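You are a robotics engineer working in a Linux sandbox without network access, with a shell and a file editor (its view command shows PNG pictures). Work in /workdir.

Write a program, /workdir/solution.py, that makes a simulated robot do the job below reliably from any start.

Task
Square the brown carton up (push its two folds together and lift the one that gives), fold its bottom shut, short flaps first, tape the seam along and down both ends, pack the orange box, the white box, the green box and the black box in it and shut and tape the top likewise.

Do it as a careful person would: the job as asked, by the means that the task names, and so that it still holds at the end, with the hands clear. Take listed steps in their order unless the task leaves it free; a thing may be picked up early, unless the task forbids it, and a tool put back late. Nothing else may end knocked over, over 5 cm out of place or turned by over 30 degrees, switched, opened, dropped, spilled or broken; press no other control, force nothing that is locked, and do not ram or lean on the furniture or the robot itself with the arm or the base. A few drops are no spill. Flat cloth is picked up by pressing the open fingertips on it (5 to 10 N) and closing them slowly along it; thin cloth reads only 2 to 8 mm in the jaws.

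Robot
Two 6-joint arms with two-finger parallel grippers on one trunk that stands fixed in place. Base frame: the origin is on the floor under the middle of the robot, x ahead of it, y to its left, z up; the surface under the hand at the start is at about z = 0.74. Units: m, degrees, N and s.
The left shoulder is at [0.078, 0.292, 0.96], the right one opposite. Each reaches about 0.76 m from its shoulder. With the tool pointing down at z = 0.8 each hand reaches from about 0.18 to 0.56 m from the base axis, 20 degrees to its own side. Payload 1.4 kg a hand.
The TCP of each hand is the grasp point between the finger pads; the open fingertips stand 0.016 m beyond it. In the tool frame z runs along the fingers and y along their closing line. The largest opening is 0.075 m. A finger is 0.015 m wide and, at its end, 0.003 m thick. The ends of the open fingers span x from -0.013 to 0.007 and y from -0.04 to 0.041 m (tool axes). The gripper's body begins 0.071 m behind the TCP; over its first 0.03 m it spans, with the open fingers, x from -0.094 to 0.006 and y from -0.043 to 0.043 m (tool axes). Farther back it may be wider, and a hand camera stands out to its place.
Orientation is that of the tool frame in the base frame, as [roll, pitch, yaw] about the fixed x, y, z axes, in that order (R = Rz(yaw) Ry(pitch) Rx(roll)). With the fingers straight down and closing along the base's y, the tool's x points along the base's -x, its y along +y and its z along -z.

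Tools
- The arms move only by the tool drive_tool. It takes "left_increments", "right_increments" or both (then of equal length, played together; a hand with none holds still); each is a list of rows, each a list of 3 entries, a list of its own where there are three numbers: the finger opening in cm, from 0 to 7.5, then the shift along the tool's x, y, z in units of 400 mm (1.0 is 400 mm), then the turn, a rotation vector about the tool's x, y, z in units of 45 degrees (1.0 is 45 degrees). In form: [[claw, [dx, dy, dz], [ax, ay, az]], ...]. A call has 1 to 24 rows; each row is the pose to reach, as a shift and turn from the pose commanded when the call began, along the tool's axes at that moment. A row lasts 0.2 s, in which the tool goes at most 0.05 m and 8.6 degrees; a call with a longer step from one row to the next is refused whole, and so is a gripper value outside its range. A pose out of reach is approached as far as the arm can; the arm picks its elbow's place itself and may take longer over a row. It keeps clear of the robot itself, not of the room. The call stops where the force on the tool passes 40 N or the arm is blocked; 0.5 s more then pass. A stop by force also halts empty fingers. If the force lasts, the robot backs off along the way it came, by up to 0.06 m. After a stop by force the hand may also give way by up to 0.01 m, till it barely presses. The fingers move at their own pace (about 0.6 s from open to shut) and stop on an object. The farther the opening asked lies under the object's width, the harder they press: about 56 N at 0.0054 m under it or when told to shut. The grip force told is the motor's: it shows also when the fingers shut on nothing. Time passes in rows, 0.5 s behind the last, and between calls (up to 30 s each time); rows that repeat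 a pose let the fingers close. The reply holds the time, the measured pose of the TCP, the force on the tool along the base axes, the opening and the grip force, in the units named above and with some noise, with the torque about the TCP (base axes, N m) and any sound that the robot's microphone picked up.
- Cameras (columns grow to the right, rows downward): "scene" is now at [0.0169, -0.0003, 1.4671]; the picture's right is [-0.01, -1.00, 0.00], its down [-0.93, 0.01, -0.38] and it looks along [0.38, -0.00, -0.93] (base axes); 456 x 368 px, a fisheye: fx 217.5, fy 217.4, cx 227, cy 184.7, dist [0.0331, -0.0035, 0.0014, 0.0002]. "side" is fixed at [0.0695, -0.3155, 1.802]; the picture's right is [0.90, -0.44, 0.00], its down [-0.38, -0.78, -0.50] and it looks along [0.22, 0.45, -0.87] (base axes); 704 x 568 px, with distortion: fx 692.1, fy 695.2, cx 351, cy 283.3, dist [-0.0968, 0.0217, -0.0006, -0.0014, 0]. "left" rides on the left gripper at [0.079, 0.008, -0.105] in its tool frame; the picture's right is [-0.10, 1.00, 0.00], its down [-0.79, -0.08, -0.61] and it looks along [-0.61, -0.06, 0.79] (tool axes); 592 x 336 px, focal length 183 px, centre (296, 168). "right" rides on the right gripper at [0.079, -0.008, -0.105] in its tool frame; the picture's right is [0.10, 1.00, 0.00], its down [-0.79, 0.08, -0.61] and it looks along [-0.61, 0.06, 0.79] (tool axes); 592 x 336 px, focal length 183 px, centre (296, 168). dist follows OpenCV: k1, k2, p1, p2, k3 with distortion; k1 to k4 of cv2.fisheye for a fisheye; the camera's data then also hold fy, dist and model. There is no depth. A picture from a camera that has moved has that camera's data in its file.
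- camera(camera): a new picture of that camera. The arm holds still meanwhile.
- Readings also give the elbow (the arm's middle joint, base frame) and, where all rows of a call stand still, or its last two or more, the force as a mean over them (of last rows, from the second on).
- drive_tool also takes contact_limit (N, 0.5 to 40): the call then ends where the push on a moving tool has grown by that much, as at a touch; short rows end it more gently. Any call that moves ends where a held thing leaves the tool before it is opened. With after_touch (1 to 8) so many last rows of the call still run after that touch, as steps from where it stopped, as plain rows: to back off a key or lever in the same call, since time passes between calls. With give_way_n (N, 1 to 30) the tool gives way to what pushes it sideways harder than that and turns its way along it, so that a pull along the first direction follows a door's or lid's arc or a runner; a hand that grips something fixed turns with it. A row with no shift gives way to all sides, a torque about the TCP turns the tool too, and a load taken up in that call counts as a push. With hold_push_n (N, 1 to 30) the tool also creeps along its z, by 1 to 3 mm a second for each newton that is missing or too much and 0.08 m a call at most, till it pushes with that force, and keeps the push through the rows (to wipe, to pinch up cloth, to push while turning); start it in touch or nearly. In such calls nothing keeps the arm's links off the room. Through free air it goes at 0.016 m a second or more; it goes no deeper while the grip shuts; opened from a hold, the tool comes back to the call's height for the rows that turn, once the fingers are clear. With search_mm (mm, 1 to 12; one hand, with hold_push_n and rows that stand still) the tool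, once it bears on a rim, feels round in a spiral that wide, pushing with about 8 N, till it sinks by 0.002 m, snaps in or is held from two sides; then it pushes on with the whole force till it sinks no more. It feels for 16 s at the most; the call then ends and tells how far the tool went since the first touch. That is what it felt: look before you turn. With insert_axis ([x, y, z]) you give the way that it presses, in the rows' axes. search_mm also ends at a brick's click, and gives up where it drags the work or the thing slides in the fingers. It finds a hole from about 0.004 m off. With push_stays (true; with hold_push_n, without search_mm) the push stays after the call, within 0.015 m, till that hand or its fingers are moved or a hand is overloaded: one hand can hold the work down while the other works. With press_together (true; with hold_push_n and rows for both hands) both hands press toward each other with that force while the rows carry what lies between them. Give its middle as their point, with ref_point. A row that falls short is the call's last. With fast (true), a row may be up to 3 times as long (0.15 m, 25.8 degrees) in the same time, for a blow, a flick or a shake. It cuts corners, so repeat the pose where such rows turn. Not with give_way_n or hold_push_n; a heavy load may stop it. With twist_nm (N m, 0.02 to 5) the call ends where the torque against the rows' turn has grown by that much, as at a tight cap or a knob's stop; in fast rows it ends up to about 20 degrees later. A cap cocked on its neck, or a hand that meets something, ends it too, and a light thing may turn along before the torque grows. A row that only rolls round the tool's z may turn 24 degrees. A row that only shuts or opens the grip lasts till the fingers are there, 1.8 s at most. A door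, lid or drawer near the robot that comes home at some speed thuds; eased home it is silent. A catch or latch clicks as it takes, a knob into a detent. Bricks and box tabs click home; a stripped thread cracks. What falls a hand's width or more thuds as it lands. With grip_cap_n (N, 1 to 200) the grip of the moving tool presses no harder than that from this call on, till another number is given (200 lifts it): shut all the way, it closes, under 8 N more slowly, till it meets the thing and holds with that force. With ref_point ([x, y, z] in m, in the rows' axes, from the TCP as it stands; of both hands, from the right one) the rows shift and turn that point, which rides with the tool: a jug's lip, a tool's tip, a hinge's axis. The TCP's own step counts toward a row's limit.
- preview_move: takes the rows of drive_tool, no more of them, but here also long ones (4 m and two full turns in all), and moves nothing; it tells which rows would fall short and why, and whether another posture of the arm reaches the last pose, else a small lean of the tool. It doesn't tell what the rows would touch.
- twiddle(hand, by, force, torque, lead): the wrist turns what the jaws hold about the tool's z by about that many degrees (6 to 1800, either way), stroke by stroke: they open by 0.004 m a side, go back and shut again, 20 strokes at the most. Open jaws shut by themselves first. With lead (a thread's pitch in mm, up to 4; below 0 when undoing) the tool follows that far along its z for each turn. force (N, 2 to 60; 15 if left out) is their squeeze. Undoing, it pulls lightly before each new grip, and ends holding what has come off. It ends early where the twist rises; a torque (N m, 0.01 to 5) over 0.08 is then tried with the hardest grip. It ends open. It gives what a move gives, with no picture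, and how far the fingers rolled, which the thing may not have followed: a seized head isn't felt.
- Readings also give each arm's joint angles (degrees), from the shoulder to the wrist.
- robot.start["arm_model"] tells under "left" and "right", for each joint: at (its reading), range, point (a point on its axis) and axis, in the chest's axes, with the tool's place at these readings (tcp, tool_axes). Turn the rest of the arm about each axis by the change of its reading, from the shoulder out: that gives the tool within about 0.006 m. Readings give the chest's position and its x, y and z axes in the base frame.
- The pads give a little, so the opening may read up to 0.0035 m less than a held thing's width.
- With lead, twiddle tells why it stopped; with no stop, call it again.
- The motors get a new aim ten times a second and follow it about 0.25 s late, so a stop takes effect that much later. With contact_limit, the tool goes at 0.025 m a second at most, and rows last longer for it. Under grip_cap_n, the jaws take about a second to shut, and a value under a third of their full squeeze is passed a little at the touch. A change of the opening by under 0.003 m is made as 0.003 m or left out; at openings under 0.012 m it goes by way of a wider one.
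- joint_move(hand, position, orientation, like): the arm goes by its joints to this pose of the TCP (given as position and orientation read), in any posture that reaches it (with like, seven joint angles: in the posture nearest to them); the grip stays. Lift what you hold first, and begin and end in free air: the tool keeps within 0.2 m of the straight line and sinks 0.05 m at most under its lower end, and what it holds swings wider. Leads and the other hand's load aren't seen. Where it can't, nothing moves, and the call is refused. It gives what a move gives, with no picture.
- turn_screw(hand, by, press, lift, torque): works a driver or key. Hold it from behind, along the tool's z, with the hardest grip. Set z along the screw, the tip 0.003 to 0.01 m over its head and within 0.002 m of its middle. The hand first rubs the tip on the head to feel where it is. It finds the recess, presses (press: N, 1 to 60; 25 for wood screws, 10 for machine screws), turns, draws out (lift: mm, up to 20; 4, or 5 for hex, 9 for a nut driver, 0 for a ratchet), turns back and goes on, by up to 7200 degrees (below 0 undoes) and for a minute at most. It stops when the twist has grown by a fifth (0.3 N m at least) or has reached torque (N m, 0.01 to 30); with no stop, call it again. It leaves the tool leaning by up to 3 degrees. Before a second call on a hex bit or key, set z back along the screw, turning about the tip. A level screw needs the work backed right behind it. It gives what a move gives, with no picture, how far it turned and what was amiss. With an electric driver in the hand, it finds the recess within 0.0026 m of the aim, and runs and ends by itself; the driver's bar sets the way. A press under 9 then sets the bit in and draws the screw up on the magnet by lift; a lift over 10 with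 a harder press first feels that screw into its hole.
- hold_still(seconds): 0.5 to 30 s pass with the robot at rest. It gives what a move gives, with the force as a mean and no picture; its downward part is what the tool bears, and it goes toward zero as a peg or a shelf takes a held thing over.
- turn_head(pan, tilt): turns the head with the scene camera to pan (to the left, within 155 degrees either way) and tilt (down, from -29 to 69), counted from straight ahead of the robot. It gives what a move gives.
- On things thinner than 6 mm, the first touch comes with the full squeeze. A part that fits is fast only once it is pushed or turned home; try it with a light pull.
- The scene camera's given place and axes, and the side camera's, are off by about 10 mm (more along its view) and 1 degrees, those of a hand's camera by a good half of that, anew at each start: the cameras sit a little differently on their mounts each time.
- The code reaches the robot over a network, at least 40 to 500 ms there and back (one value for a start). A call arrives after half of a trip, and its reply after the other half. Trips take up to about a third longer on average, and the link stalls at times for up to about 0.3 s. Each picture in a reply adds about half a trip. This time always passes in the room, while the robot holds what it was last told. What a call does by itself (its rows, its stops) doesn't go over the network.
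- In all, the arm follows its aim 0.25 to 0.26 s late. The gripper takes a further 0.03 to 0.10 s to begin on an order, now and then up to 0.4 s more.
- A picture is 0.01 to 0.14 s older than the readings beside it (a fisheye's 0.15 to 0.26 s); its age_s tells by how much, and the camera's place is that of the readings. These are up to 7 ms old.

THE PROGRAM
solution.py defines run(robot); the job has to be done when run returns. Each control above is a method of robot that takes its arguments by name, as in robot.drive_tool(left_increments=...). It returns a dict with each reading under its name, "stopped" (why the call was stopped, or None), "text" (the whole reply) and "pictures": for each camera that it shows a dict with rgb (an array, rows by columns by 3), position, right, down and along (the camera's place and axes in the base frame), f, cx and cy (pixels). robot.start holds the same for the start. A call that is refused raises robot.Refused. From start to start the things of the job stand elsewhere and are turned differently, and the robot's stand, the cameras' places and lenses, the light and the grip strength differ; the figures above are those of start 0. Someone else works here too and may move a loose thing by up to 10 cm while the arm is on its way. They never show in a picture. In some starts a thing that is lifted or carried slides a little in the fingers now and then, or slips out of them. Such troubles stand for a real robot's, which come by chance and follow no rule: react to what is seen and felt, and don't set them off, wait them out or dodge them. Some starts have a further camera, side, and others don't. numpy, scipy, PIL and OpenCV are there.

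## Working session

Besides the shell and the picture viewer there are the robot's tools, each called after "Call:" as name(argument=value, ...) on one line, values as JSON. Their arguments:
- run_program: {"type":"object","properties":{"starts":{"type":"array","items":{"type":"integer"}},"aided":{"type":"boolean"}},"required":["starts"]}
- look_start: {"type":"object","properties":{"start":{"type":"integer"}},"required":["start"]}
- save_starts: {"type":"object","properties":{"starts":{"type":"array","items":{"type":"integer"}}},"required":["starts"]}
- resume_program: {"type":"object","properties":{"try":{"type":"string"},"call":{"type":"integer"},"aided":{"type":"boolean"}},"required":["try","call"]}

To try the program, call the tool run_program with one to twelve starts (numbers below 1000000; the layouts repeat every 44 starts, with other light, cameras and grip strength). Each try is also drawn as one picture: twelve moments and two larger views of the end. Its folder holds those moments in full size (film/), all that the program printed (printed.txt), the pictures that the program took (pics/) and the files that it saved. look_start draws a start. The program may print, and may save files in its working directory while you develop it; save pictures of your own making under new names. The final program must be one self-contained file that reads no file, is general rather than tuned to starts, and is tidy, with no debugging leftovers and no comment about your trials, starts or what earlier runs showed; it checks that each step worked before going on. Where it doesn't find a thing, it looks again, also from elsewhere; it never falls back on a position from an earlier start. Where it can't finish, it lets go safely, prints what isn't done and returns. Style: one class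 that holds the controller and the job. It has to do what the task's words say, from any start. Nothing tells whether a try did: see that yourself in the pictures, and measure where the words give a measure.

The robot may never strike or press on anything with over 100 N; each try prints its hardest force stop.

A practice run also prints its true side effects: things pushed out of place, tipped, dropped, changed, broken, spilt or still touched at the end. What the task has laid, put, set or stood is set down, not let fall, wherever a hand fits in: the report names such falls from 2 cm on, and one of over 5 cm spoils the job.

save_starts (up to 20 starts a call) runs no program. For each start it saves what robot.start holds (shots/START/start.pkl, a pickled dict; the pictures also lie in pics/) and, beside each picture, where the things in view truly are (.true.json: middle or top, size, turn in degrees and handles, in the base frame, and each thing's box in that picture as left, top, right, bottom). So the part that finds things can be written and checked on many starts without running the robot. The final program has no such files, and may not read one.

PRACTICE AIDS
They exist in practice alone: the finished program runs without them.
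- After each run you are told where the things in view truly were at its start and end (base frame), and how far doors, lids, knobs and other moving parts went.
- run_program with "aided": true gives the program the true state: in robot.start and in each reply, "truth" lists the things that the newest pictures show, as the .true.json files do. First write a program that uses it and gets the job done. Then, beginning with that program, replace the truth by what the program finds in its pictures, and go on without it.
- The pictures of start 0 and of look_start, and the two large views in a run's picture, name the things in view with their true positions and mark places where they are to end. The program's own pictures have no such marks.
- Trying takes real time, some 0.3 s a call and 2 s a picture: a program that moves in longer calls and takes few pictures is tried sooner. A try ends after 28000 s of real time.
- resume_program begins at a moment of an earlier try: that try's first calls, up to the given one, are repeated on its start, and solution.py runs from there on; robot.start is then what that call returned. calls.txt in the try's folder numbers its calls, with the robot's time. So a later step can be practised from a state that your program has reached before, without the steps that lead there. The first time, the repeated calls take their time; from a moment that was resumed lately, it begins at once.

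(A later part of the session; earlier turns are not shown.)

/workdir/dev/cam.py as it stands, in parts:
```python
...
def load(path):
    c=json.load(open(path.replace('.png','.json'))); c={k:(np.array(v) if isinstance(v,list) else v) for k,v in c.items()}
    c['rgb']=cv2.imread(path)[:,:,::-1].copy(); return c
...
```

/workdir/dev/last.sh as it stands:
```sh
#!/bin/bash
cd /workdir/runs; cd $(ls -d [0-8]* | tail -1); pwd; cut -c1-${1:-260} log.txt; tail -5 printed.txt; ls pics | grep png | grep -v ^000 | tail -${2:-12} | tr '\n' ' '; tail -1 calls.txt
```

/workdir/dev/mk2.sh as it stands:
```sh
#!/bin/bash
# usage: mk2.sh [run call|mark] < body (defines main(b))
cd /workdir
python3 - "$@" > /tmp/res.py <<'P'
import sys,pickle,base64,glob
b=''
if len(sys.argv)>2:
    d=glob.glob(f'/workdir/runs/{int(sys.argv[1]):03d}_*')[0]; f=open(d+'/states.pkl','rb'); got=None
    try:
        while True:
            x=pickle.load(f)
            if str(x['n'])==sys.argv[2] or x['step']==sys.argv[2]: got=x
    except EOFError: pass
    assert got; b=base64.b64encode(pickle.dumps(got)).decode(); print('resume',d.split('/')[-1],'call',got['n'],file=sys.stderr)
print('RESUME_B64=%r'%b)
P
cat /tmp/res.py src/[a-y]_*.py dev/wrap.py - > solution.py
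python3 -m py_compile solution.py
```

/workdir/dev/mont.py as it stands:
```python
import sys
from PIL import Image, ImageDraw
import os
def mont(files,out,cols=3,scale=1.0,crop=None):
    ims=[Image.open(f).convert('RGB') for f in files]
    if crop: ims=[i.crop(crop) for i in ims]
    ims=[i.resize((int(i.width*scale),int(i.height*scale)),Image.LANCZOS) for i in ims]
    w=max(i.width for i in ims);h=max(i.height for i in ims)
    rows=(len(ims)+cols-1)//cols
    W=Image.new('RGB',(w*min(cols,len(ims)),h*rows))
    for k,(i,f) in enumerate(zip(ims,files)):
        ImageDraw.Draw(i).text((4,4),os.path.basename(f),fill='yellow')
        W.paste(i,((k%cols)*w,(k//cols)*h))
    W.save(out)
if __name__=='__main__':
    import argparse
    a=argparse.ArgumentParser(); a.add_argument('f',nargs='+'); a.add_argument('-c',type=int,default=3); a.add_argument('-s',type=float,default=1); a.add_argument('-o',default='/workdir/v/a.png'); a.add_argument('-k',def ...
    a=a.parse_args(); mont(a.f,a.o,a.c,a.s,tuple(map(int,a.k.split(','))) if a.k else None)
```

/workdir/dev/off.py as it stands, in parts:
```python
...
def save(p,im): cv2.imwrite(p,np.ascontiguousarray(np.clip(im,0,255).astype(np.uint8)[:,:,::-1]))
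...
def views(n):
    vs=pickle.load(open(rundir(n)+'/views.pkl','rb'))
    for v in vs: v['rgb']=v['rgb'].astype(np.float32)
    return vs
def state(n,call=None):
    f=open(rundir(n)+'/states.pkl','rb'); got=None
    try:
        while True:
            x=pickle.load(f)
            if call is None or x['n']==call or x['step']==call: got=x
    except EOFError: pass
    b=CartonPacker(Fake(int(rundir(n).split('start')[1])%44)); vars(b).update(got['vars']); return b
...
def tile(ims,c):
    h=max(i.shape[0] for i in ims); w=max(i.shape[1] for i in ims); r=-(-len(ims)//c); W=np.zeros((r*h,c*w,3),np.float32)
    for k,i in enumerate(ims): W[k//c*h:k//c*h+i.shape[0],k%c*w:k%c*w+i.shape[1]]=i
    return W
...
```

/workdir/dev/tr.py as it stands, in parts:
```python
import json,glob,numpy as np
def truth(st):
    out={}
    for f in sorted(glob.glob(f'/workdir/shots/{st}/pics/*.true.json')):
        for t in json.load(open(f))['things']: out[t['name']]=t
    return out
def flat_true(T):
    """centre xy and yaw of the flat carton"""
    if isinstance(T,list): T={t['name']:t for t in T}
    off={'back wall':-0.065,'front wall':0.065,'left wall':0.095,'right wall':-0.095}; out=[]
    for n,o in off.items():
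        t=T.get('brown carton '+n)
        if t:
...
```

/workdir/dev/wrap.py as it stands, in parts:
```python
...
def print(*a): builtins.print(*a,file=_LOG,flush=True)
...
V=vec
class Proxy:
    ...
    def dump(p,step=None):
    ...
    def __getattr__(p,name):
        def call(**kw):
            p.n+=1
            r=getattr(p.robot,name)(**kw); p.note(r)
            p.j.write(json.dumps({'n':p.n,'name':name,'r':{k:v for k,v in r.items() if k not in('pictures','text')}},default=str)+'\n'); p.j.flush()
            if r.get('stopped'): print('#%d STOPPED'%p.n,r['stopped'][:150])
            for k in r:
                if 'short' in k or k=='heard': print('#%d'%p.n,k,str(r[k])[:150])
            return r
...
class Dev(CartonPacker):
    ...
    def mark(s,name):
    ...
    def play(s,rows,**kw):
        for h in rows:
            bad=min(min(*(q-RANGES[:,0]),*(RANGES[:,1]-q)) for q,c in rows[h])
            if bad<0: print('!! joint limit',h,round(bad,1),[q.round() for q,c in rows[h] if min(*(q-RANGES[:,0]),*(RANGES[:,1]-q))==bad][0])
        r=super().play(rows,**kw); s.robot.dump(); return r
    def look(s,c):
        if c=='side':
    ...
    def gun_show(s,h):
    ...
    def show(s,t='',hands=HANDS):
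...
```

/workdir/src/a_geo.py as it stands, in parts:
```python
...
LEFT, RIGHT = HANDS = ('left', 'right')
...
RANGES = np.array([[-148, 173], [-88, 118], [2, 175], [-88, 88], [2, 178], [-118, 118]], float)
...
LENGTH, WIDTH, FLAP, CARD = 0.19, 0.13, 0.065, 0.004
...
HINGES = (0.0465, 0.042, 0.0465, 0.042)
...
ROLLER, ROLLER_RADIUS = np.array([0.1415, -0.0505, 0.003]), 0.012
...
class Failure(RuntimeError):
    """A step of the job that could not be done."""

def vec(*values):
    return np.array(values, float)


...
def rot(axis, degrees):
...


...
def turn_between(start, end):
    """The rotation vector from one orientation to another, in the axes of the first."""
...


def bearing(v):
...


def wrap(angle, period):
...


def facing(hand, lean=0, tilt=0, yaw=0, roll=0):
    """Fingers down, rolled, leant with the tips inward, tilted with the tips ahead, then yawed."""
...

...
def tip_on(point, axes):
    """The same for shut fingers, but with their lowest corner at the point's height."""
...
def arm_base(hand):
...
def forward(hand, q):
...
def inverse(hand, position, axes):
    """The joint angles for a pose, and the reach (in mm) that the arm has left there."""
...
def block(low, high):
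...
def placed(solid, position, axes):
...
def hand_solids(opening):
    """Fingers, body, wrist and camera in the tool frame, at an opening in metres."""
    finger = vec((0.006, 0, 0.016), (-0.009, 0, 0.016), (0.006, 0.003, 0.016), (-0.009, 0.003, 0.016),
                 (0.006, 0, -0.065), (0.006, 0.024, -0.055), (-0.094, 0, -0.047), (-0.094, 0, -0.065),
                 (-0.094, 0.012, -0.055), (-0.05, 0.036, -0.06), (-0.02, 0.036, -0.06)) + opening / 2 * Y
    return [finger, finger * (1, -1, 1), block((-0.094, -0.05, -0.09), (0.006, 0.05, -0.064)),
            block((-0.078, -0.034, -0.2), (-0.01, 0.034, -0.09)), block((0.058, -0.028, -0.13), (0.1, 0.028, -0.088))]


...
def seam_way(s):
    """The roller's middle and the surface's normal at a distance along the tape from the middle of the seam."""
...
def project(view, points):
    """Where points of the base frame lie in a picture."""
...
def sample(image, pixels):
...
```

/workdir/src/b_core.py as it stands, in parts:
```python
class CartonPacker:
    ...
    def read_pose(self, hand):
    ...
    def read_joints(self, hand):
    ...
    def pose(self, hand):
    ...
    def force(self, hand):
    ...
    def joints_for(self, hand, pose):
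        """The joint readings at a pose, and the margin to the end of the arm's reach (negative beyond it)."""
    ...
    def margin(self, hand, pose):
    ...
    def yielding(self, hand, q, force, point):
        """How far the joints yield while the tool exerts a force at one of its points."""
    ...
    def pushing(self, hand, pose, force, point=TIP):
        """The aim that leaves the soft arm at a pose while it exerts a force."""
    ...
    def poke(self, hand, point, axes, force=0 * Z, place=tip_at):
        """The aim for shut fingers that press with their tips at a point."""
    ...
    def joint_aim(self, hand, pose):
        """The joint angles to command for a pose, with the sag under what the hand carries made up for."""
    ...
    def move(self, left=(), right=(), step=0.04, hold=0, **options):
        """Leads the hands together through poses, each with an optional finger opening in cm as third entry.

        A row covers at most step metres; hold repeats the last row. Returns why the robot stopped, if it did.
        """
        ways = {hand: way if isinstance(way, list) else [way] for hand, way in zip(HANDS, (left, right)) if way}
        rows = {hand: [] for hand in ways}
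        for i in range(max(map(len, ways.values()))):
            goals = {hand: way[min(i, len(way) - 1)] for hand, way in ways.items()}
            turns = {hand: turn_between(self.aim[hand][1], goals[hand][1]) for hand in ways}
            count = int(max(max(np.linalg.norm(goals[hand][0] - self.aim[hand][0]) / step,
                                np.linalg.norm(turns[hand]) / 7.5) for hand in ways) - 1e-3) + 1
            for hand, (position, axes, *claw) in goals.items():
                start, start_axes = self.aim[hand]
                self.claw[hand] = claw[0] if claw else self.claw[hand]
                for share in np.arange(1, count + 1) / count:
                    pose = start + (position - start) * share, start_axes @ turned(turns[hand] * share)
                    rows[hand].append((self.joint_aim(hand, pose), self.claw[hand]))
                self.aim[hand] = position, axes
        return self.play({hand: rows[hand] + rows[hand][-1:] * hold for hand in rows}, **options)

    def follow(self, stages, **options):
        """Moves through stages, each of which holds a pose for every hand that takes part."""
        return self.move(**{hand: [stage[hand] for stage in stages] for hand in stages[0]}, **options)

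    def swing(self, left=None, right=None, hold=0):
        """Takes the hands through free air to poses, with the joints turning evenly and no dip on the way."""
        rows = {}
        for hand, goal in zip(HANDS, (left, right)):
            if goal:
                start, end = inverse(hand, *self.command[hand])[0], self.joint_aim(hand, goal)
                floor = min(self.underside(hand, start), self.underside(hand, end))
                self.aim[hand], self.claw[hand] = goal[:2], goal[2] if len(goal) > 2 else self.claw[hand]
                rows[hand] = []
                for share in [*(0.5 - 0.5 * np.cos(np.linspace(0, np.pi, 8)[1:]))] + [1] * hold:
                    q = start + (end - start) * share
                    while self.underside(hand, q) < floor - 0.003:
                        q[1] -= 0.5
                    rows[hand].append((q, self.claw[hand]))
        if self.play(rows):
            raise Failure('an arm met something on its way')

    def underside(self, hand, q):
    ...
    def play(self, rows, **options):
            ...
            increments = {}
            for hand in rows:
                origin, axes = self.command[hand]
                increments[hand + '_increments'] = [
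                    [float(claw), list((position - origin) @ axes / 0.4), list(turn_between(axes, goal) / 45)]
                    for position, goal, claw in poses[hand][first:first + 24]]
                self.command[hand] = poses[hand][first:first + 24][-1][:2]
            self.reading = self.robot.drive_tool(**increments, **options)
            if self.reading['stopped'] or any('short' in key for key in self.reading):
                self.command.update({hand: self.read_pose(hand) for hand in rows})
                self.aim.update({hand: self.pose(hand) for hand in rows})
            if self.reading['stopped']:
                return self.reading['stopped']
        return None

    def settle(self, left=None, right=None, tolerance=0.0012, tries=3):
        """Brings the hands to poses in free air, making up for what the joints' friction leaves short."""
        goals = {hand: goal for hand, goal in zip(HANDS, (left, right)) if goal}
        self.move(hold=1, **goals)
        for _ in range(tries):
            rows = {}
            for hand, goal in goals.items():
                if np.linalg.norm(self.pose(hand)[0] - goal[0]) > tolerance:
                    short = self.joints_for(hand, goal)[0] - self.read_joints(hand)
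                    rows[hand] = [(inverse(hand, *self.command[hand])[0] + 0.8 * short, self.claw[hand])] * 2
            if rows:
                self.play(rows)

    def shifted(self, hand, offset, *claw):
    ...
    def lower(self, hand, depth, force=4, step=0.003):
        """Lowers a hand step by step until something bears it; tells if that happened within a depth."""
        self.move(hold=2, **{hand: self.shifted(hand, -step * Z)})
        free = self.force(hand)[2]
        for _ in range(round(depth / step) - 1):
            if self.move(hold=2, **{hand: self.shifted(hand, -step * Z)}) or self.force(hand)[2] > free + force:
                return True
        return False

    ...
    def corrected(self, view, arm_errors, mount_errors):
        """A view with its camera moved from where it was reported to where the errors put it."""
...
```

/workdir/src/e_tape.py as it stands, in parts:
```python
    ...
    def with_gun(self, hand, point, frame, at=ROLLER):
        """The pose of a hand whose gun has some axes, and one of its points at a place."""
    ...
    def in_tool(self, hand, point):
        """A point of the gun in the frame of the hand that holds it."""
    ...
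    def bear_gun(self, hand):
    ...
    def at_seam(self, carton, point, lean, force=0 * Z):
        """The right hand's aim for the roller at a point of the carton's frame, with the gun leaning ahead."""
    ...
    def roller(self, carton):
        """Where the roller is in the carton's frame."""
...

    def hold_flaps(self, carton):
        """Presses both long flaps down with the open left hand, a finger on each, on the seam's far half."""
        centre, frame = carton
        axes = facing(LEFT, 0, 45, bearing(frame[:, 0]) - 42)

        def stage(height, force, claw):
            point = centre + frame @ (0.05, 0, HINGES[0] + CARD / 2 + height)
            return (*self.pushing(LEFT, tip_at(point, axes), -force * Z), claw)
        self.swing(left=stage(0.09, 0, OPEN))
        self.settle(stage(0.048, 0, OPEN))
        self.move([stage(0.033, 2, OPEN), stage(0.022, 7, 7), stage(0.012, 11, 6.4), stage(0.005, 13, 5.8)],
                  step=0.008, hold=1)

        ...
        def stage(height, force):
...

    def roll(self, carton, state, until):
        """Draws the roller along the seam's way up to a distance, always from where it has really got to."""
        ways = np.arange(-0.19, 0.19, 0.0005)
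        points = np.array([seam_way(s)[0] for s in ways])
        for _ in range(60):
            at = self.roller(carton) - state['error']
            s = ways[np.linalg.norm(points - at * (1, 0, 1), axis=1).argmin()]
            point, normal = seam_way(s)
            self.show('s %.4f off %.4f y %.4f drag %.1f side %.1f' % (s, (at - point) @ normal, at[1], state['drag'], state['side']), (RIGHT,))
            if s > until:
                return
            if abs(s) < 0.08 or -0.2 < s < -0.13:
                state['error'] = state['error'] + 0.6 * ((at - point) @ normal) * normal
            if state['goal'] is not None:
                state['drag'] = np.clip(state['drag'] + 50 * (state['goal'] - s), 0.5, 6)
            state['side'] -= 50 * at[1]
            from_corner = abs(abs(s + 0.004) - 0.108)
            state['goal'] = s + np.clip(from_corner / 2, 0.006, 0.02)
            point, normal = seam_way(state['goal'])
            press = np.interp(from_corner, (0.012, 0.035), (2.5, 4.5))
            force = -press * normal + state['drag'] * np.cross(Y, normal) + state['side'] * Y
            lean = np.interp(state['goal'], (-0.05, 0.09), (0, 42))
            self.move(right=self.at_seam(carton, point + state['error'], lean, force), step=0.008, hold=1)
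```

View /workdir/v/a.png

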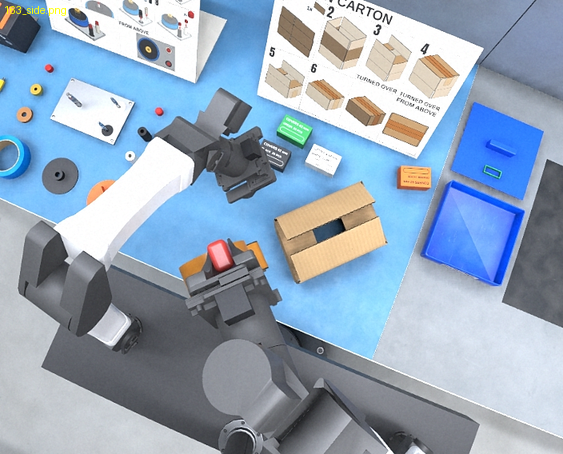

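```bash
cd /workdir
python3 - <<'E'
p='src/b_core.py'; s=open(p).read()
a=s.index("            if self.reading['stopped'] or any("); b=s.index("    def settle(")
s=s[:a]+'''            trouble = self.reading['stopped'] or next((key for key in self.reading if 'out of reach' in key), None)
            if trouble:
                self.command.update({hand: self.read_pose(hand) for hand in rows})
                self.aim.update({hand: self.pose(hand) for hand in rows})
                raise Stopped(trouble)

'''+s[b:]
s=s.replace("""        if self.play(rows):
            raise Failure('an arm met something on its way')
""","        self.play(rows)\n")
s=s.replace("        return self.play({hand: rows[hand] + rows","        self.play({hand: rows[hand] + rows").replace(" Returns why the robot stopped, if it did.","")
s=s.replace("        return self.move(**{hand: [stage[hand]","        self.move(**{hand: [stage[hand]")
s=s.replace("""            if self.move(hold=2, **{hand: self.shifted(hand, -step * Z)}) or self.force(hand)[2] > free + force:
""","""            self.move(hold=2, **{hand: self.shifted(hand, -step * Z)})
            if self.force(hand)[2] > free + force:
""")
open(p,'w').write(s)
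p='src/a_geo.py'; s=open(p).read()
s=s.replace('''def vec(''','''class Stopped(Failure):
    """A move that the robot ended early."""


def vec(''',1)
open(p,'w').write(s)
p='dev/wrap.py'; s=open(p).read()
s=s.replace("if 'short' in k or k=='heard'","if 'out of reach' in k or k=='heard'")
s=s.replace("        r=super().play(rows,**kw); s.robot.dump(); return r","        try: super().play(rows,**kw)\n        finally: s.robot.dump()")
open(p,'w').write(s)
p='src/e_tape.py'; s=open(p).read()
a=s.index("    def hold_flaps("); b=s.index("    def roll(")
s=s[:a]+'''    def on_lid(self, carton, x, y, height, force=0):
        """The aim for the left hand's shut fingers, lying nearly flat across the long flaps and pressing down."""
        centre, frame = carton
        point = centre + frame @ (x, y, HINGES[0] + CARD / 2 + height)
        return self.poke(LEFT, point, facing(LEFT, 63, 8, bearing(frame[:, 0]) + 20), -force * Z, tip_on)

    def hold_flaps(self, carton):
        """Presses both long flaps down on the far half of the seam."""
        self.swing(left=self.on_lid(carton, 0.05, -0.02, 0.09))
        self.settle(self.on_lid(carton, 0.05, -0.03, 0.048), tries=2)
        self.move([self.on_lid(carton, 0.05, *stage) for stage in
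                   ((-0.028, 0.034, 2), (-0.022, 0.02, 7), (-0.02, 0.008, 10), (-0.019, 0, 12))], step=0.008, hold=1)

    def brace(self, carton):
        """Takes the left hand off the seam and presses on the carton beside it."""
        self.move([self.on_lid(carton, 0.05, -0.019, 0), self.on_lid(carton, 0.05, -0.015, 0.025),
                   self.on_lid(carton, 0.02, 0.05, 0.025)], step=0.015)
        self.settle(self.on_lid(carton, 0, 0.046, 0.012), tries=2)
        self.move([self.on_lid(carton, 0, 0.046, 0, force) for force in (0, 12)], step=0.006, hold=1)

'''+s[b:]
s=s.replace("(-0.05, 0.09), (0, 42))","(-0.05, 0.09), (18, 42))")
s=s.replace("            if s > until:\n","            if abs((at - point) @ normal) > 0.025 or abs(at[1]) > 0.025:\n                raise Failure('the roller left the seam')\n            if s > until:\n")
s=s.replace("for _ in range(60):","for _ in range(25):")
open(p,'w').write(s)
E
dev/mk2.sh 44 handed <<'E'
def main(b):
    c=b.carton; g,R=b.gun_hold[RIGHT]; b.gun_hold[RIGHT]=(g-V(0.005,0,-0.004),R); b.bear_gun(RIGHT)
    b.swing(right=b.at_seam(c,V(-0.13,-0.1,0.13),18))
    b.hold_flaps(c); b.show('hold'); b.look('side'); b.gun_show(RIGHT); print(b.read_joints(LEFT))
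    p,n=seam_way(-0.165)
    b.move(right=[b.at_seam(c,V(-0.15,-0.05,0.06),18),b.at_seam(c,p+0.025*n,18)]); b.settle(right=b.at_seam(c,p+0.012*n,18)); print(b.roller(c))
    for f in (1.5,4):
        b.move(right=b.at_seam(c,p,18,-f*n),step=0.006,hold=2); print(b.roller(c))
    b.st=dict(error=((b.roller(c)-p)@n)*n,goal=None,drag=2.0,side=0.0); b.look('side'); b.mark('touch'); assert abs(b.st['error'][0])<0.012
    b.roll(c,b.st,-0.05); b.look('side'); b.show(); b.mark('started')
    b.brace(c); b.look('side'); b.show('brace'); b.mark('braced')
    b.roll(c,b.st,0.08); b.look('side'); b.show(); b.gun_show(RIGHT); b.mark('far')
    b.roll(c,b.st,0.16); b.look('side'); b.show(); b.gun_show(RIGHT); b.mark('down')
E
python3 dev/dry.py 44 123
```

```text
== MARK touch call 135 t=18 Traceback (most recent call last):
  File "<string>", line 981, in run
  File "<string>", line 993, in main
AssertionError

resume 044_start26 call 123
```

Call:
resume_program(try="044_start26", call=123, aided=true)

```text
start 26: the program ran to its end; ended at 295 s after 7 calls; force stops 0; side effects: ct carton front bottom is still touched; ct gun is still touched; ct carton back bottom is still touched; picture: runs/046_start26/film.png
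truly, at the start (base frame, m): orange box middle [0.62, -0.148, 0.757], turned 109.0 degrees; brown carton inside top [0.333, 0.078, 0.808], turned -89.0 degrees; white box middle [0.574, 0.067, 0.757], turned -93.0 degrees; green box middle [0.615, 0.157, 0.757], turned -96.0 degrees; black box middle [0.54, 0.18, 0.757], turned -93.0 degrees; brown carton back bottom flap middle [0.295, -0.052, 0.75], turned to 0.0 degrees (shut 90.0, open 0.0); brown carton back wall middle [0.374, -0.051, 0.75], turned to 178.0 degrees (shut 90.0, open 0.0); brown carton front bottom flap middle [0.294, 0.078, 0.742], turned to 0.0 degrees (shut 90.0, open 0.0); brown carton left bottom flap middle [0.298, 0.108, 0.748], turned to 0.0 degrees (shut 90.0, open 0.0); red tape gun middle [0.409, 0.329, 0.769], turned 10.0 degrees; brown carton back top flap middle [0.453, -0.051, 0.75], turned to 0.0 degrees (shut 90.0, open 0.0); brown carton left wall middle [0.373, 0.109, 0.748], turned to 2.0 degrees (shut 90.0, open 0.0); brown carton left top flap middle [0.447, 0.109, 0.748], turned to 0.0 degrees (shut 90.0, open 0.0); brown carton front top flap middle [0.452, 0.079, 0.742], turned to 0.0 degrees (shut 90.0, open 0.0); white guide roller middle [0.405, 0.485, 0.762], turned -90.0 degrees; roll hub middle [0.29, 0.505, 0.756], turned -90.0 degrees
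truly, at the end (base frame, m): brown carton middle [0.359, -0.045, 0.851], turned -43.0 degrees; orange box middle [0.62, -0.148, 0.757], turned 109.0 degrees; brown carton inside top [0.404, 0.003, 0.891], turned -43.0 degrees; white box middle [0.574, 0.067, 0.757], turned -93.0 degrees; green box middle [0.615, 0.157, 0.757], turned -96.0 degrees; black box middle [0.54, 0.18, 0.757], turned -93.0 degrees; brown carton right bottom flap middle [0.455, -0.043, 0.886], turned to 101.9 degrees (shut 90.0, open 0.0); brown carton front bottom flap middle [0.381, -0.021, 0.897], turned to 90.7 degrees (shut 90.0, open 0.0); brown carton back bottom flap middle [0.433, 0.023, 0.901], turned to 83.6 degrees (shut 90.0, open 0.0); brown carton right wall middle [0.477, -0.066, 0.851], turned to 87.0 degrees (shut 90.0, open 0.0); brown carton back wall middle [0.455, 0.047, 0.851], turned to 93.0 degrees (shut 90.0, open 0.0); brown carton left bottom flap middle [0.359, 0.044, 0.886], turned to 101.7 degrees (shut 90.0, open 0.0); red tape gun middle [0.296, 0.091, 1.015], turned 135.0 degrees; brown carton left wall middle [0.337, 0.067, 0.851], turned to 87.0 degrees (shut 90.0, open 0.0); brown carton front top flap middle [0.358, -0.046, 0.773], turned to -0.7 degrees (shut 90.0, open 0.0); brown carton back top flap middle [0.453, 0.045, 0.773], turned to 4.7 degrees (shut 90.0, open 0.0)
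truly, parts that move: brown carton back bottom flap turns from 90 (shut) to 0 (open) degrees: 0 at the start, -22.8 to 90.8 on the way, 83.6 at the end; brown carton back wall turns from 90 (shut) to 0 (open) degrees: 178 at the start, 45 to 178 on the way, 93 at the end; brown carton front bottom flap turns from 90 (shut) to 0 (open) degrees: 0 at the start, -1.5 to 90.8 on the way, 90.7 at the end; brown carton left bottom flap turns from 90 (shut) to 0 (open) degrees: 0 at the start, 0 to 163.9 on the way, 101.7 at the end; brown carton back top flap turns from 90 (shut) to 0 (open) degrees: 0 at the start, -2 to 4.7 on the way, 4.7 at the end; brown carton left wall turns from 90 (shut) to 0 (open) degrees: 2 at the start, 2 to 135 on the way, 87 at the end; brown carton left top flap turns from 90 (shut) to 0 (open) degrees: 0 at the start, 0 to 4.9 on the way, 1.1 at the end; brown carton front top flap turns from 90 (shut) to 0 (open) degrees: 0 at the start, -0.7 to 5.2 on the way, -0.7 at the end
```

```bash
cd /workdir; dev/last.sh 190 | head -70
```

```text
/workdir/runs/046_start26
#128 hold l[ 0.424 -0.049  0.898] F[ 3.1 -2.3 14.4] r[0.283 0.004 1.223] F[-0.3  0.4 -4.8] backB=84 backT=5 frontB=91 leftB=102 rightB=102 [0.359, -0.045, 0.851] -43.0 90
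   gun right [0.2381 0.0202 1.1384] true-model (gun axes, mm) [ 0.1 -0.9  0.5] handle [-93.5 -17.8  -0.2]
[25.6338 58.7407 53.7635 57.5362 29.1179  7.2625]
#130 right hand out of reach, approached as far as the arm can row 5 (row 5: the arm would meet the other arm; short by 0.01 m and 0.0 degrees)
Traceback (most recent call last):
  File "solution.py", line 981, in run
    try: main(b)
         ~~~~^^^
  File "solution.py", line 990, in main
    b.move(right=[b.at_seam(c,V(-0.15,-0.05,0.06),18),b.at_seam(c,p+0.025*n,18)]); b.settle(right=b.at_seam(c,p+0.012*n,18)); print(b.roller(c))
    ~~~~~~^^^^^^^^^^^^^^^^^^^^^^^^^^^^^^^^^^^^^^^^^^^^^^^^^^^^^^^^^^^^^^^^^^^^^^^
  File "solution.py", line 455, in move
    self.play({hand: rows[hand] + rows[hand][-1:] * hold for hand in rows}, **options)
    ~~~~~~~~~^^^^^^^^^^^^^^^^^^^^^^^^^^^^^^^^^^^^^^^^^^^^^^^^^^^^^^^^^^^^^^^^^^^^^^^^^
  File "solution.py", line 959, in play
    try: super().play(rows,**kw)
         ~~~~~~~~~~~~^^^^^^^^^^^
  File "solution.py", line 508, in play
    raise Stopped(trouble)
<run_path>.Stopped: right hand out of reach, approached as far as the arm can

153_side.png 159_side.png 130 294.5 s drive_tool
```

```bash
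cd /workdir; cat > dev/lib2.py <<'E'
def probe(b,h,pose):
    p,R=forward(h,b.joint_aim(h,pose)); o,A=b.command[h]
    r=b.robot.preview_move(**{h+'_increments':[[float(b.claw[h]),list((p-o)@A/0.4),list(turn_between(A,R)/45)]]})
    return r['text']
E
(cat dev/lib2.py; cat <<'E'
def main(b):
    c=b.carton
    print(b.reading['left_elbow'],b.reading['left_joint angles'],b.command[LEFT][0])
    for lam in (10,18,26):
      for x in (-0.15,-0.135,-0.12,-0.11,-0.09):
        P=b.at_seam(c,V(x,0,0.0),lam); t=probe(b,RIGHT,P); print(lam,x,P[0].round(3),t[:200].replace('\n',' '))
E
) | dev/mk2.sh 46 128
```

```text
resume 046_start26 call 128
```

Call:
resume_program(try="046_start26", call=128)

```text
start 26: the program ran to its end; ended at 297 s after 15 calls; force stops 0; side effects: ct carton front bottom is still touched; ct gun is still touched; ct carton back bottom is still touched; picture: runs/047_start26/film.png
truly, at the start (base frame, m): orange box middle [0.62, -0.148, 0.757], turned 109.0 degrees; brown carton inside top [0.333, 0.078, 0.808], turned -89.0 degrees; white box middle [0.574, 0.067, 0.757], turned -93.0 degrees; green box middle [0.615, 0.157, 0.757], turned -96.0 degrees; black box middle [0.54, 0.18, 0.757], turned -93.0 degrees; brown carton back bottom flap middle [0.295, -0.052, 0.75], turned to 0.0 degrees (shut 90.0, open 0.0); brown carton back wall middle [0.374, -0.051, 0.75], turned to 178.0 degrees (shut 90.0, open 0.0); brown carton front bottom flap middle [0.294, 0.078, 0.742], turned to 0.0 degrees (shut 90.0, open 0.0); brown carton left bottom flap middle [0.298, 0.108, 0.748], turned to 0.0 degrees (shut 90.0, open 0.0); red tape gun middle [0.409, 0.329, 0.769], turned 10.0 degrees; brown carton back top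 flap middle [0.453, -0.051, 0.75], turned to 0.0 degrees (shut 90.0, open 0.0); brown carton left wall middle [0.373, 0.109, 0.748], turned to 2.0 degrees (shut 90.0, open 0.0); brown carton left top flap middle [0.447, 0.109, 0.748], turned to 0.0 degrees (shut 90.0, open 0.0); brown carton front top flap middle [0.452, 0.079, 0.742], turned to 0.0 degrees (shut 90.0, open 0.0); white guide roller middle [0.405, 0.485, 0.762], turned -90.0 degrees; roll hub middle [0.29, 0.505, 0.756], turned -90.0 degrees
truly, at the end (base frame, m): brown carton middle [0.359, -0.045, 0.851], turned -43.0 degrees; orange box middle [0.62, -0.148, 0.757], turned 109.0 degrees; brown carton inside top [0.404, 0.003, 0.891], turned -43.0 degrees; white box middle [0.574, 0.067, 0.757], turned -93.0 degrees; green box middle [0.615, 0.157, 0.757], turned -96.0 degrees; black box middle [0.54, 0.18, 0.757], turned -93.0 degrees; brown carton right bottom flap middle [0.455, -0.042, 0.886], turned to 101.8 degrees (shut 90.0, open 0.0); brown carton front bottom flap middle [0.381, -0.021, 0.897], turned to 90.7 degrees (shut 90.0, open 0.0); brown carton back bottom flap middle [0.433, 0.023, 0.901], turned to 83.6 degrees (shut 90.0, open 0.0); brown carton back wall middle [0.455, 0.047, 0.851], turned to 93.0 degrees (shut 90.0, open 0.0); brown carton left bottom flap middle [0.359, 0.044, 0.886], turned to 101.7 degrees (shut 90.0, open 0.0); red tape gun middle [0.239, 0.02, 1.138], turned 131.0 degrees; brown carton right top flap middle [0.477, -0.066, 0.776], turned to 0.0 degrees (shut 90.0, open 0.0); brown carton left wall middle [0.337, 0.068, 0.851], turned to 87.0 degrees (shut 90.0, open 0.0); brown carton front top flap middle [0.358, -0.046, 0.773], turned to -0.7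 degrees (shut 90.0, open 0.0); brown carton back top flap middle [0.453, 0.045, 0.773], turned to 4.7 degrees (shut 90.0, open 0.0)
truly, parts that move: brown carton back bottom flap turns from 90 (shut) to 0 (open) degrees: 0 at the start, 0 to 83.6 on the way, 83.6 at the end; brown carton back wall turns from 90 (shut) to 0 (open) degrees: 178 at the start, 93 to 178 on the way, 93 at the end; brown carton front bottom flap turns from 90 (shut) to 0 (open) degrees: 0 at the start, 0 to 90.7 on the way, 90.7 at the end; brown carton left bottom flap turns from 90 (shut) to 0 (open) degrees: 0 at the start, 0 to 102.5 on the way, 101.7 at the end; brown carton back top flap turns from 90 (shut) to 0 (open) degrees: 0 at the start, -0.6 to 4.7 on the way, 4.7 at the end; brown carton left wall turns from 90 (shut) to 0 (open) degrees: 2 at the start, 2 to 87 on the way, 87 at the end; brown carton left top flap turns from 90 (shut) to 0 (open) degrees: 0 at the start, 0 to 1.1 on the way, 1.1 at the end; brown carton front top flap turns from 90 (shut) to 0 (open) degrees: 0 at the start, -0.7 to 2.2 on the way, -0.7 at the end
```

```bash
cd /workdir; dev/last.sh 250 | head -70; grep -h "arm would" runs/04[56]*/calls.jsonl | python3 -c "
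import sys,json
for l in sys.stdin:
    r=json.loads(l)['r']; print({k:r[k] for k in r if 'reach' in k or k.endswith(('position','angles','elbow','orientation')) and 'chest' not in k})" | cut -c1-700 | sed -n '1p;$p'
```

```text
/workdir/runs/047_start26
[0.281, 0.194, 1.097] [25.7, 58.7, 0.0, 53.8, 57.4, 29.1, 7.4] [ 0.4381 -0.0291  0.8703]
10 -0.15 [0.302 0.097 1.092] right hand would fall short: row 1 (row 1: the arm would meet the other arm; short by 0.044 m and 2.0 degrees; no clear posture reaches the last pose from here)
10 -0.135 [0.313 0.087 1.092] right hand would fall short: row 1 (row 1: the arm would meet the other arm; short by 0.04 m and 2.0 degrees; no clear posture reaches the last pose from here)
10 -0.12 [0.324 0.076 1.092] right hand would fall short: row 1 (row 1: the arm would meet the other arm; short by 0.03 m and 1.0 degrees; no clear posture reaches the last pose from here)
10 -0.11 [0.331 0.069 1.092] right hand would fall short: row 1 (row 1: the arm would meet the other arm; short by 0.02 m and 1.0 degrees; no clear posture reaches the last pose from here)
10 -0.09 [0.346 0.056 1.092] every row is in reach
18 -0.15 [0.327 0.074 1.088] right hand would fall short: row 1 (row 1: the arm would meet the other arm; short by 0.029 m and 0.0 degrees; no clear posture reaches the last pose from here)
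18 -0.135 [0.337 0.064 1.088] every row is in reach
18 -0.12 [0.348 0.053 1.088] every row is in reach
18 -0.11 [0.356 0.046 1.088] every row is in reach
18 -0.09 [0.37  0.033 1.088] every row is in reach
26 -0.15 [0.35  0.052 1.08 ] every row is in reach
26 -0.135 [0.361 0.041 1.08 ] every row is in reach
26 -0.12 [0.372 0.031 1.08 ] every row is in reach
26 -0.11 [0.379 0.024 1.08 ] every row is in reach
26 -0.09 [0.394 0.01  1.08 ] every row is in reach
143 296.5 s preview_move
{'left_position': [0.4613, 0.0336, 1.0011], 'left_orientation': [-175.2, 40.6, 111.1], 'left_joint angles': [26.3, 28.4, 0.0, 68.9, 53.6, 60.0, -36.4], 'left_elbow': [0.1909, 0.2349, 1.1921], 'left hand out of reach, approached as far as the arm can': 'row 19 (row 19: the arm would meet the other arm; short by 0.018 m and 3.0 degrees)', 'right_position': [0.2667, 0.1276, 1.2257], 'right_orientation': [170.9, 73.4, -143.6], 'right_joint angles': [71.8, 4.9, 0.0, 71.9, 31.3, 114.7, 10.4], 'right_elbow': [0.073, -0.26, 1.2233]}
{'left_position': [0.4269, -0.0402, 0.9033], 'left_orientation': [-118.6, 3.6, 157.9], 'left_joint angles': [25.6, 58.7, 0.0, 53.8, 57.4, 29.1, 7.4], 'left_elbow': [0.281, 0.194, 1.0969], 'right_position': [0.3291, 0.0632, 1.1112], 'right_orientation': [132.9, 63.3, -179.8], 'right_joint angles': [52.0, -8.0, 0.0, 111.2, 4.6, 91.5, 20.7], 'right_elbow': [0.0499, -0.3129, 1.221], 'right hand out of reach, approached as far as the arm can': 'row 5 (row 5: the arm would meet the other arm; short by 0.01 m and 0.0 degrees)'}ls: cannot access 'pics': No such file or directory
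```

```bash
cd /workdir; cat > /tmp/a.py <<'E'
exec(open('/workdir/dev/off.py').read())
vs=views(44); b=state(44)
ims=[]
T=truth(26)['red tape gun']; G=rot(Z,T['yaw']); c=vec(*T['centre'])
for v in vs:
    if v['camera']!='left': continue
    v=b.corrected(v,b.arm_errors['left'],b.mount_errors['left'])
    u,w=np.meshgrid(np.arange(-0.17,0.18,0.0007),np.arange(-0.09,0.09,0.0007))
    P=c+np.dstack([u,-w,np.full_like(u,-0.027)])@G.T
    ims.append(sample(v['rgb'],project(v,P)))
import pickle
st=pickle.load(open('/workdir/shots/30/start.pkl','rb'))
save('/workdir/v/a.png',tile(ims[:6],2))
E
python3 /tmp/a.py; cd runs; python3 ../dev/mont.py 044_start26/pics/120_side.png -k 130,130,330,370 -s 3 -o ../v/b.png
```

```text
(no output)
```

View /workdir/v/b.png

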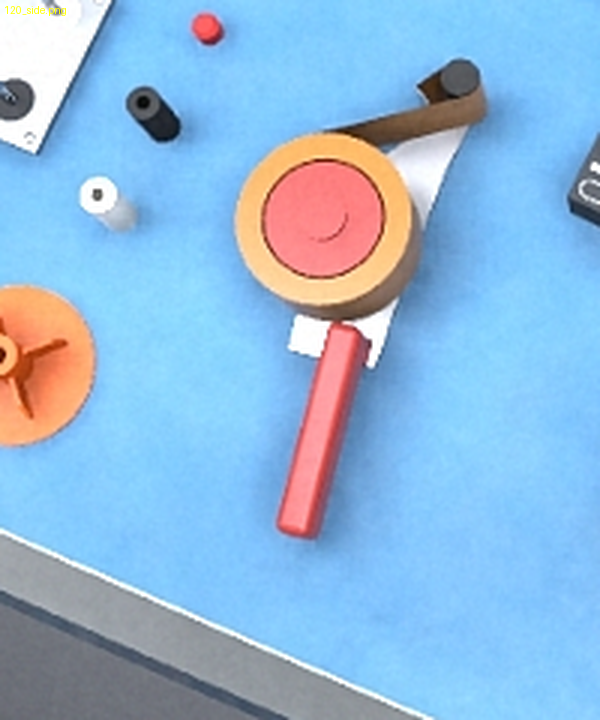

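```bash
cd /workdir; python3 - <<'E'
p='src/a_geo.py'; s=open(p).read()
s=s.replace("block((0.058, -0.028, -0.13), (0.1, 0.028, -0.088))","block((0.06, -0.025, -0.127), (0.098, 0.025, -0.089))")
open(p,'w').write(s)
E
cat > /tmp/a.py <<'E'
exec(open('/workdir/dev/off.py').read())
b=state(44,'handed'); b.arm_errors={h:np.zeros(11) for h in HANDS}
top=HINGES[0]+CARD/2
def dist(P,lo,hi): return np.linalg.norm(np.maximum(0,np.maximum(lo-P,P-hi)),axis=-1).min()
def dense(s): return np.concatenate([(s[:,None]*t+s[None]*(1-t)).reshape(-1,3) for t in (0,.25,.5)])
S=[dense(s) for s in hand_solids(0)]; body=np.concatenate(S[2:4]); cam=dense(block((0.063,-0.008,-0.124),(0.095,0.024,-0.092))); fing=np.concatenate(S[:2]); fing=fing[fing[:,2]<-0.04]
for psi in (-45,-38):
  res=[]
  for lean in (60,65,70,75):
   for skew in (0,10,20,30,40):
    for roll in (-105,-90,-75,-60,-45,-30,-15,0,15):
      m=[];gap=[]
      for c in ((.4,0),(.42,-.05),(.38,.05)):
        carton=(vec(*c,.851),rot(Z,psi)); R=facing(LEFT,lean,0,psi+skew,roll)
        pose=tip_on(carton[0]+carton[1]@(0.05,-0.02,top),R); aim=b.pushing(LEFT,pose,-12*Z)
        q,mm=b.joints_for(LEFT,aim); m.append(min(mm,b.margin(LEFT,pose)))
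        t=b.at_seam(carton,vec(-.126,0,0),24)[0]
        gap.append(-((t-arm_base(LEFT))@rot(Z,-q[0]))[1])
      loc=lambda P:(placed(P,*pose)-carton[0])@carton[1]
      dc=[dist(loc(P),vec(-.099,-.069,-.2),vec(.099,.069,top)) for P in (fing,body,cam)]
      dg=dist(loc(np.r_[fing,body,cam]),vec(-.2,-.03,-.02),vec(-.02,.03,.3))
      if min(m)>6 and min(dc[1:])>0.006 and dc[0]>0.001 and dg>0.012: res.append((round(min(gap),3),lean,skew,roll,round(min(m)),np.round(dc,3),round(dg,3)))
  res.sort(key=lambda r:-r[0]); print(psi,*res[:9],sep='\n')
E
python3 /tmp/a.py | sed 's/np.float64//g'
```

```text
-45
-38
```

```bash
cd /workdir; sed -i 's/if min(m)>6 and min(dc\[1:\])>0.006 and dc\[0\]>0.001 and dg>0.012/if min(m)>6 and min(dc[1:])>0.003 and dg>0.008/; s/for lean in (60,65,70,75)/for lean in (55,60,65,70,75)/' /tmp/a.py; python3 /tmp/a.py | sed 's/np.float64//g'; sed -i 's/if min(m)>6 and .*: res/if skew==20 and lean==65: res/' /tmp/a.py;  python3 /tmp/a.py | sed 's/np.float64//g' | head -10
```

```text
-45
-38
((0.099), 60, 20, -30, 7, array([0.018, 0.006, 0.006]), (0.017))
-45
((0.101), 65, 20, 15, -17, array([0.   , 0.   , 0.044]), (0.0))
((0.098), 65, 20, 0, -19, array([0.002, 0.   , 0.027]), (0.006))
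((0.095), 65, 20, -15, -19, array([0.007, 0.001, 0.006]), (0.016))
((0.092), 65, 20, -30, -16, array([0.013, 0.004, 0.001]), (0.017))
((0.09), 65, 20, -45, -11, array([0.016, 0.007, 0.002]), (0.008))
((0.088), 65, 20, -105, 6, array([0.025, 0.022, 0.032]), (0.0))
((0.088), 65, 20, -60, -3, array([0.02 , 0.013, 0.012]), (0.001))
((0.087), 65, 20, -90, 17, array([0.025, 0.033, 0.026]), (0.0))
((0.087), 65, 20, -75, 6, array([0.025, 0.023, 0.019]), (0.0))
```

```bash
cd /workdir; cat > /tmp/a.py <<'E'
exec(open('/workdir/dev/off.py').read())
b=state(44,'handed'); b.arm_errors={h:np.zeros(11) for h in HANDS}
top=HINGES[0]+CARD/2
def dist(P,lo,hi): return np.linalg.norm(np.maximum(0,np.maximum(lo-P,P-hi)),axis=-1).min()
def dense(s): return np.concatenate([(s[:,None]*t+s[None]*(1-t)).reshape(-1,3) for t in (0,.25,.5)])
S=[dense(s) for s in hand_solids(0)]; body=np.concatenate(S[2:4]); cam=dense(block((0.063,-0.008,-0.124),(0.095,0.024,-0.092))); fing=np.concatenate(S[:2]); fing=fing[fing[:,2]<-0.04]
CS=((.38,0),(.42,-.05),(.38,-.05),(.42,.04),(.38,.04))
def mq(h,P):
    q=b.joint_aim(h,P); return min(b.margin(h,P),*(q-RANGES[:,0]),*(RANGES[:,1]-q))
for psi in (-45,-35,-25,-15,-5):
  s='psi %d right:'%psi
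  for beta in (10,20,30,40):
    b.gun_hold[RIGHT]=(b.gun_hold[RIGHT][0],rot(Y,beta)); b.bear_gun(RIGHT); ms=[]
    for c in CS:
      carton=(vec(*c,.851),rot(Z,psi))
      ms.append(min(mq(RIGHT,b.at_seam(carton,vec(x,0,z),lam,vec(*F))) for x,z,lam,F in((-.111,0,15,(4,0,3)),(.1,.06,42,(3,0,-4)),(.111,0,42,(-4,0,-3)),(.111,0,42,(0,0,0)))))
    s+=' b%d %s'%(beta,np.round(ms).astype(int))
  print(s)
  b.gun_hold[RIGHT]=(b.gun_hold[RIGHT][0],rot(Y,20)); b.bear_gun(RIGHT)
  res=[]
  for lean in (35,45,55,62):
   for skew in (-30,-15,0,15,30):
    for roll in (-90,-60,-30,0):
      m=[];gap=[]
      for c in CS:
        carton=(vec(*c,.851),rot(Z,psi)); R=facing(LEFT,lean,0,psi+skew,roll)
        pose=tip_on(carton[0]+carton[1]@(0.04,-0.02 if roll>-90 else 0,top),R); aim=b.pushing(LEFT,pose,-12*Z)
        q,mm=b.joints_for(LEFT,aim); m.append(min(mm,b.margin(LEFT,pose)))
        t=b.at_seam(carton,vec(-.126,0,0),20)[0]
        gap.append(-((t-arm_base(LEFT))@rot(Z,-q[0]))[1])
      loc=lambda P:(placed(P,*pose)-carton[0])@carton[1]
      dc=[dist(loc(P),vec(-.099,-.069,-.2),vec(.099,.069,top)) for P in (fing,body,cam)]
      dg=dist(loc(np.r_[fing,body,cam]),vec(-.2,-.03,-.02),vec(-.03,.03,.3))
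      if min(m)>4 and min(dc[1:])>0.003 and dg>0.006: res.append((round(min(gap),3),lean,skew,roll,round(min(m)),np.round(dc,3),round(dg,3)))
  res.sort(key=lambda r:-r[0]); print(*res[:4],sep='\n')
E
python3 /tmp/a.py | sed 's/np.float64//g'
```

```text
psi -45 right: b10 [30 24 23 35 36] b20 [25 20 19 29 30] b30 [23  0 19  9 26] b40 [ 0 -6 -9  0  0]

psi -35 right: b10 [23 18 17 28 28] b20 [19  0 15  6 23] b30 [0 0 0 0 0] b40 [ -8 -15 -17   0   0]
((0.109), 62, 15, -90, 17, array([0.028, 0.037, 0.051]), (0.01))
((0.102), 62, 15, -30, 8, array([0.016, 0.006, 0.011]), (0.023))
((0.097), 55, 15, -90, 18, array([0.034, 0.045, 0.053]), (0.01))
((0.097), 62, 15, -60, 19, array([0.024, 0.017, 0.02 ]), (0.008))
psi -25 right: b10 [17  2 12  4 21] b20 [0 0 0 0 0] b30 [  0  -9 -11   0   0] b40 [-17 -24 -26  -9  -9]
((0.127), 62, 15, -90, 27, array([0.028, 0.037, 0.051]), (0.01))
((0.123), 62, 15, -30, 27, array([0.016, 0.006, 0.011]), (0.023))
((0.116), 62, 15, -60, 28, array([0.024, 0.017, 0.02 ]), (0.008))
((0.114), 55, 15, -90, 34, array([0.034, 0.045, 0.053]), (0.01))
psi -15 right: b10 [0 0 0 0 0] b20 [ 0 -1 -2  0  0] b30 [-11 -22 -23  -3  -2] b40 [-26 -33 -34 -19 -19]
((0.147), 62, 0, 0, 22, array([0.005, 0.005, 0.037]), (0.042))
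((0.146), 62, 0, -90, 26, array([0.028, 0.038, 0.057]), (0.02))
((0.142), 62, 15, -30, 31, array([0.016, 0.006, 0.011]), (0.023))
((0.141), 62, 15, -90, 31, array([0.028, 0.037, 0.051]), (0.01))
psi -5 right: b10 [0 0 0 0 0] b20 [ -4 -22 -21   0   0] b30 [-25 -35 -35 -17 -16] b40 [-35 -41 -42 -30 -29]
((0.169), 62, 0, 0, 28, array([0.005, 0.005, 0.037]), (0.042))
((0.165), 62, -15, -90, 10, array([0.028, 0.037, 0.046]), (0.03))
((0.163), 62, 0, -90, 28, array([0.028, 0.038, 0.057]), (0.02))
((0.161), 55, 0, 0, 35, array([0.012, 0.009, 0.047]), (0.034))
```

```bash
cd /workdir; python3 - <<'E'
s=open('/tmp/a.py').read()
s=s[:s.index("CS=")]+'''
CS=((.37,0),(.41,-.05),(.37,-.05),(.41,.04),(.37,.04))
def mq(h,carton,p,lam,F):
    P0=b.with_gun(h,carton[0]+carton[1]@p,carton[1]@rot(Y,lam)@np.c_[-Z,-X,Y]); q,m=b.joints_for(h,P0)
    reach=inverse(h,*P0)[1]; q=q+b.yielding(h,q,carton[1]@F,b.in_tool(h,ROLLER))+b.yielding(h,q,*b.burden[h])
    return min(*(q-RANGES[:,0]),*(RANGES[:,1]-q),reach)
for psi in (-40,-35,-30,-25,-20,-15):
  s='psi %d:'%psi
  for beta in (-15,-5,5,15):
    b.gun_hold[RIGHT]=(b.gun_hold[RIGHT][0],rot(Y,beta)); b.bear_gun(RIGHT); ms=[]
    for c in CS:
      carton=(vec(*c,.851),rot(Z,psi))
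      ms.append(min(mq(RIGHT,carton,vec(x,0,z),lam,vec(*F)) for x,z,lam,F in((-.111,0,15,(4,0,3)),(.1,.06,42,(3,0,-4)),(.111,0,42,(-4,0,-3)),(.111,0,42,(0,0,0)))))
    s+=' b%d %s'%(beta,np.round(ms).astype(int))
  print(s)
'''
open('/tmp/b.py','w').write(s)
E
python3 /tmp/b.py
```

```text
psi -40: b-15 [12 13 13 12 12] b-5 [32 31 26 33 33] b5 [30 24 24 35 36] b15 [24 19 18 29 29]
psi -35: b-15 [13 12 15 12 12] b-5 [31 29 25 33 33] b5 [27 21 20 31 32] b15 [21 16 16 25 26]
psi -30: b-15 [13 12 16 11 12] b-5 [31 25 25 32 33] b5 [23 18 17 28 28] b15 [18  6 13 14 22]
psi -25: b-15 [12 10 15 11 11] b-5 [28 22 22 32 32] b5 [20 14 14 24 25] b15 [ 15 -20  11 -11  19]
psi -20: b-15 [11  8 12 10 11] b-5 [24 19 19 28 29] b5 [17 11 11 11 21] b15 [ -2 -48 -13 -37  -1]
psi -15: b-15 [10  5  9  9 10] b-5 [21 16 16 24 25] b5 [ 14  -6   8 -11  18] b15 [-29 -78 -42 -63 -27]
```

```bash
cd /workdir; python3 - <<'E'
s=open('/tmp/a.py').read()
s=s.replace("CS=((.38,0),(.42,-.05),(.38,-.05),(.42,.04),(.38,.04))","CS=((.37,0),(.41,-.05),(.37,-.05),(.41,.04),(.37,.04))").replace("(-45,-35,-25,-15,-5)","(-28,-24)").replace("(10,20,30,40):\n    b.gun","():\n    b.gun").replace("rot(Y,20)); b.bear","rot(Y,-5)); b.bear")
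s=s.replace("(35,45,55,62)","(58,62,66)").replace("(-30,-15,0,15,30)","(0,5,10,15,20)").replace("(-90,-60,-30,0)","(-30,-15,0)").replace("res[:4]","res[:8]").replace("(0.04,-0.02 if roll>-90 else 0,top)","(0.04,-0.024,top)")
s+='''
res=[]
for x in (0.34,0.38,0.42):
  for y in (-0.05,0,0.05):
    for z in (1.1,1.15):
      for yaw in (-30,-20,-10,0):
        for pitch in (0,20,40):
          for roll in (0,15,30):
            G=rot(Z,yaw)@rot(Y,pitch)@rot(X,roll)@np.c_[X,-Z,Y]; ms=[]
            for h in HANDS:
                p,R=b.with_gun(h,vec(x,y,z),G,vec(-0.07,-0.017,0)); b.bear_gun(h); ms+= [mq(h,(p,R)),b.margin(h,(p-0.115*R[:,2],R))]
            res.append((round(min(ms),1),x,y,z,yaw,pitch,roll))
res.sort(reverse=True); print(*res[:10],sep='\\n')
'''
open('/tmp/b.py','w').write(s)
E
python3 /tmp/b.py | sed 's/np.float64//g'
```

```text
psi -28 right:
((0.115), 58, 20, -15, 32, array([0.014, 0.004, 0.02 ]), (0.008))
((0.114), 58, 15, -15, 31, array([0.014, 0.004, 0.02 ]), (0.019))
((0.112), 58, 10, -15, 17, array([0.014, 0.004, 0.022]), (0.029))
((0.11), 58, 15, -30, 31, array([0.02 , 0.008, 0.012]), (0.022))
((0.11), 58, 20, -30, 32, array([0.02 , 0.008, 0.005]), (0.016))
((0.108), 58, 10, -30, 18, array([0.02 , 0.008, 0.019]), (0.028))
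psi -24 right:
((0.122), 58, 15, -15, 32, array([0.014, 0.004, 0.02 ]), (0.019))
((0.122), 58, 20, -15, 33, array([0.014, 0.004, 0.02 ]), (0.008))
((0.121), 58, 10, -15, 30, array([0.014, 0.004, 0.022]), (0.029))
((0.119), 58, 5, -15, 10, array([0.014, 0.004, 0.026]), (0.036))
((0.118), 58, 15, -30, 32, array([0.02 , 0.008, 0.012]), (0.022))
((0.118), 58, 20, -30, 34, array([0.02 , 0.008, 0.005]), (0.016))
((0.117), 58, 10, -30, 31, array([0.02 , 0.008, 0.019]), (0.028))
((0.115), 58, 5, -30, 12, array([0.02 , 0.008, 0.026]), (0.033))
((16.5), 0.42, 0.05, 1.15, -10, 40, 0)
((16.5), 0.42, 0.05, 1.1, -10, 40, 0)
((16.3), 0.38, 0.05, 1.15, -10, 40, 0)
((16.3), 0.38, 0.05, 1.1, -10, 40, 0)
((16.2), 0.34, 0, 1.15, -20, 40, 0)
((16.2), 0.34, 0, 1.1, -20, 40, 0)
((16.1), 0.34, 0.05, 1.15, -10, 40, 0)
((16.1), 0.34, 0.05, 1.1, -10, 40, 0)
((16.0), 0.38, 0, 1.15, -20, 40, 0)
((16.0), 0.38, 0, 1.1, -20, 40, 0)
```

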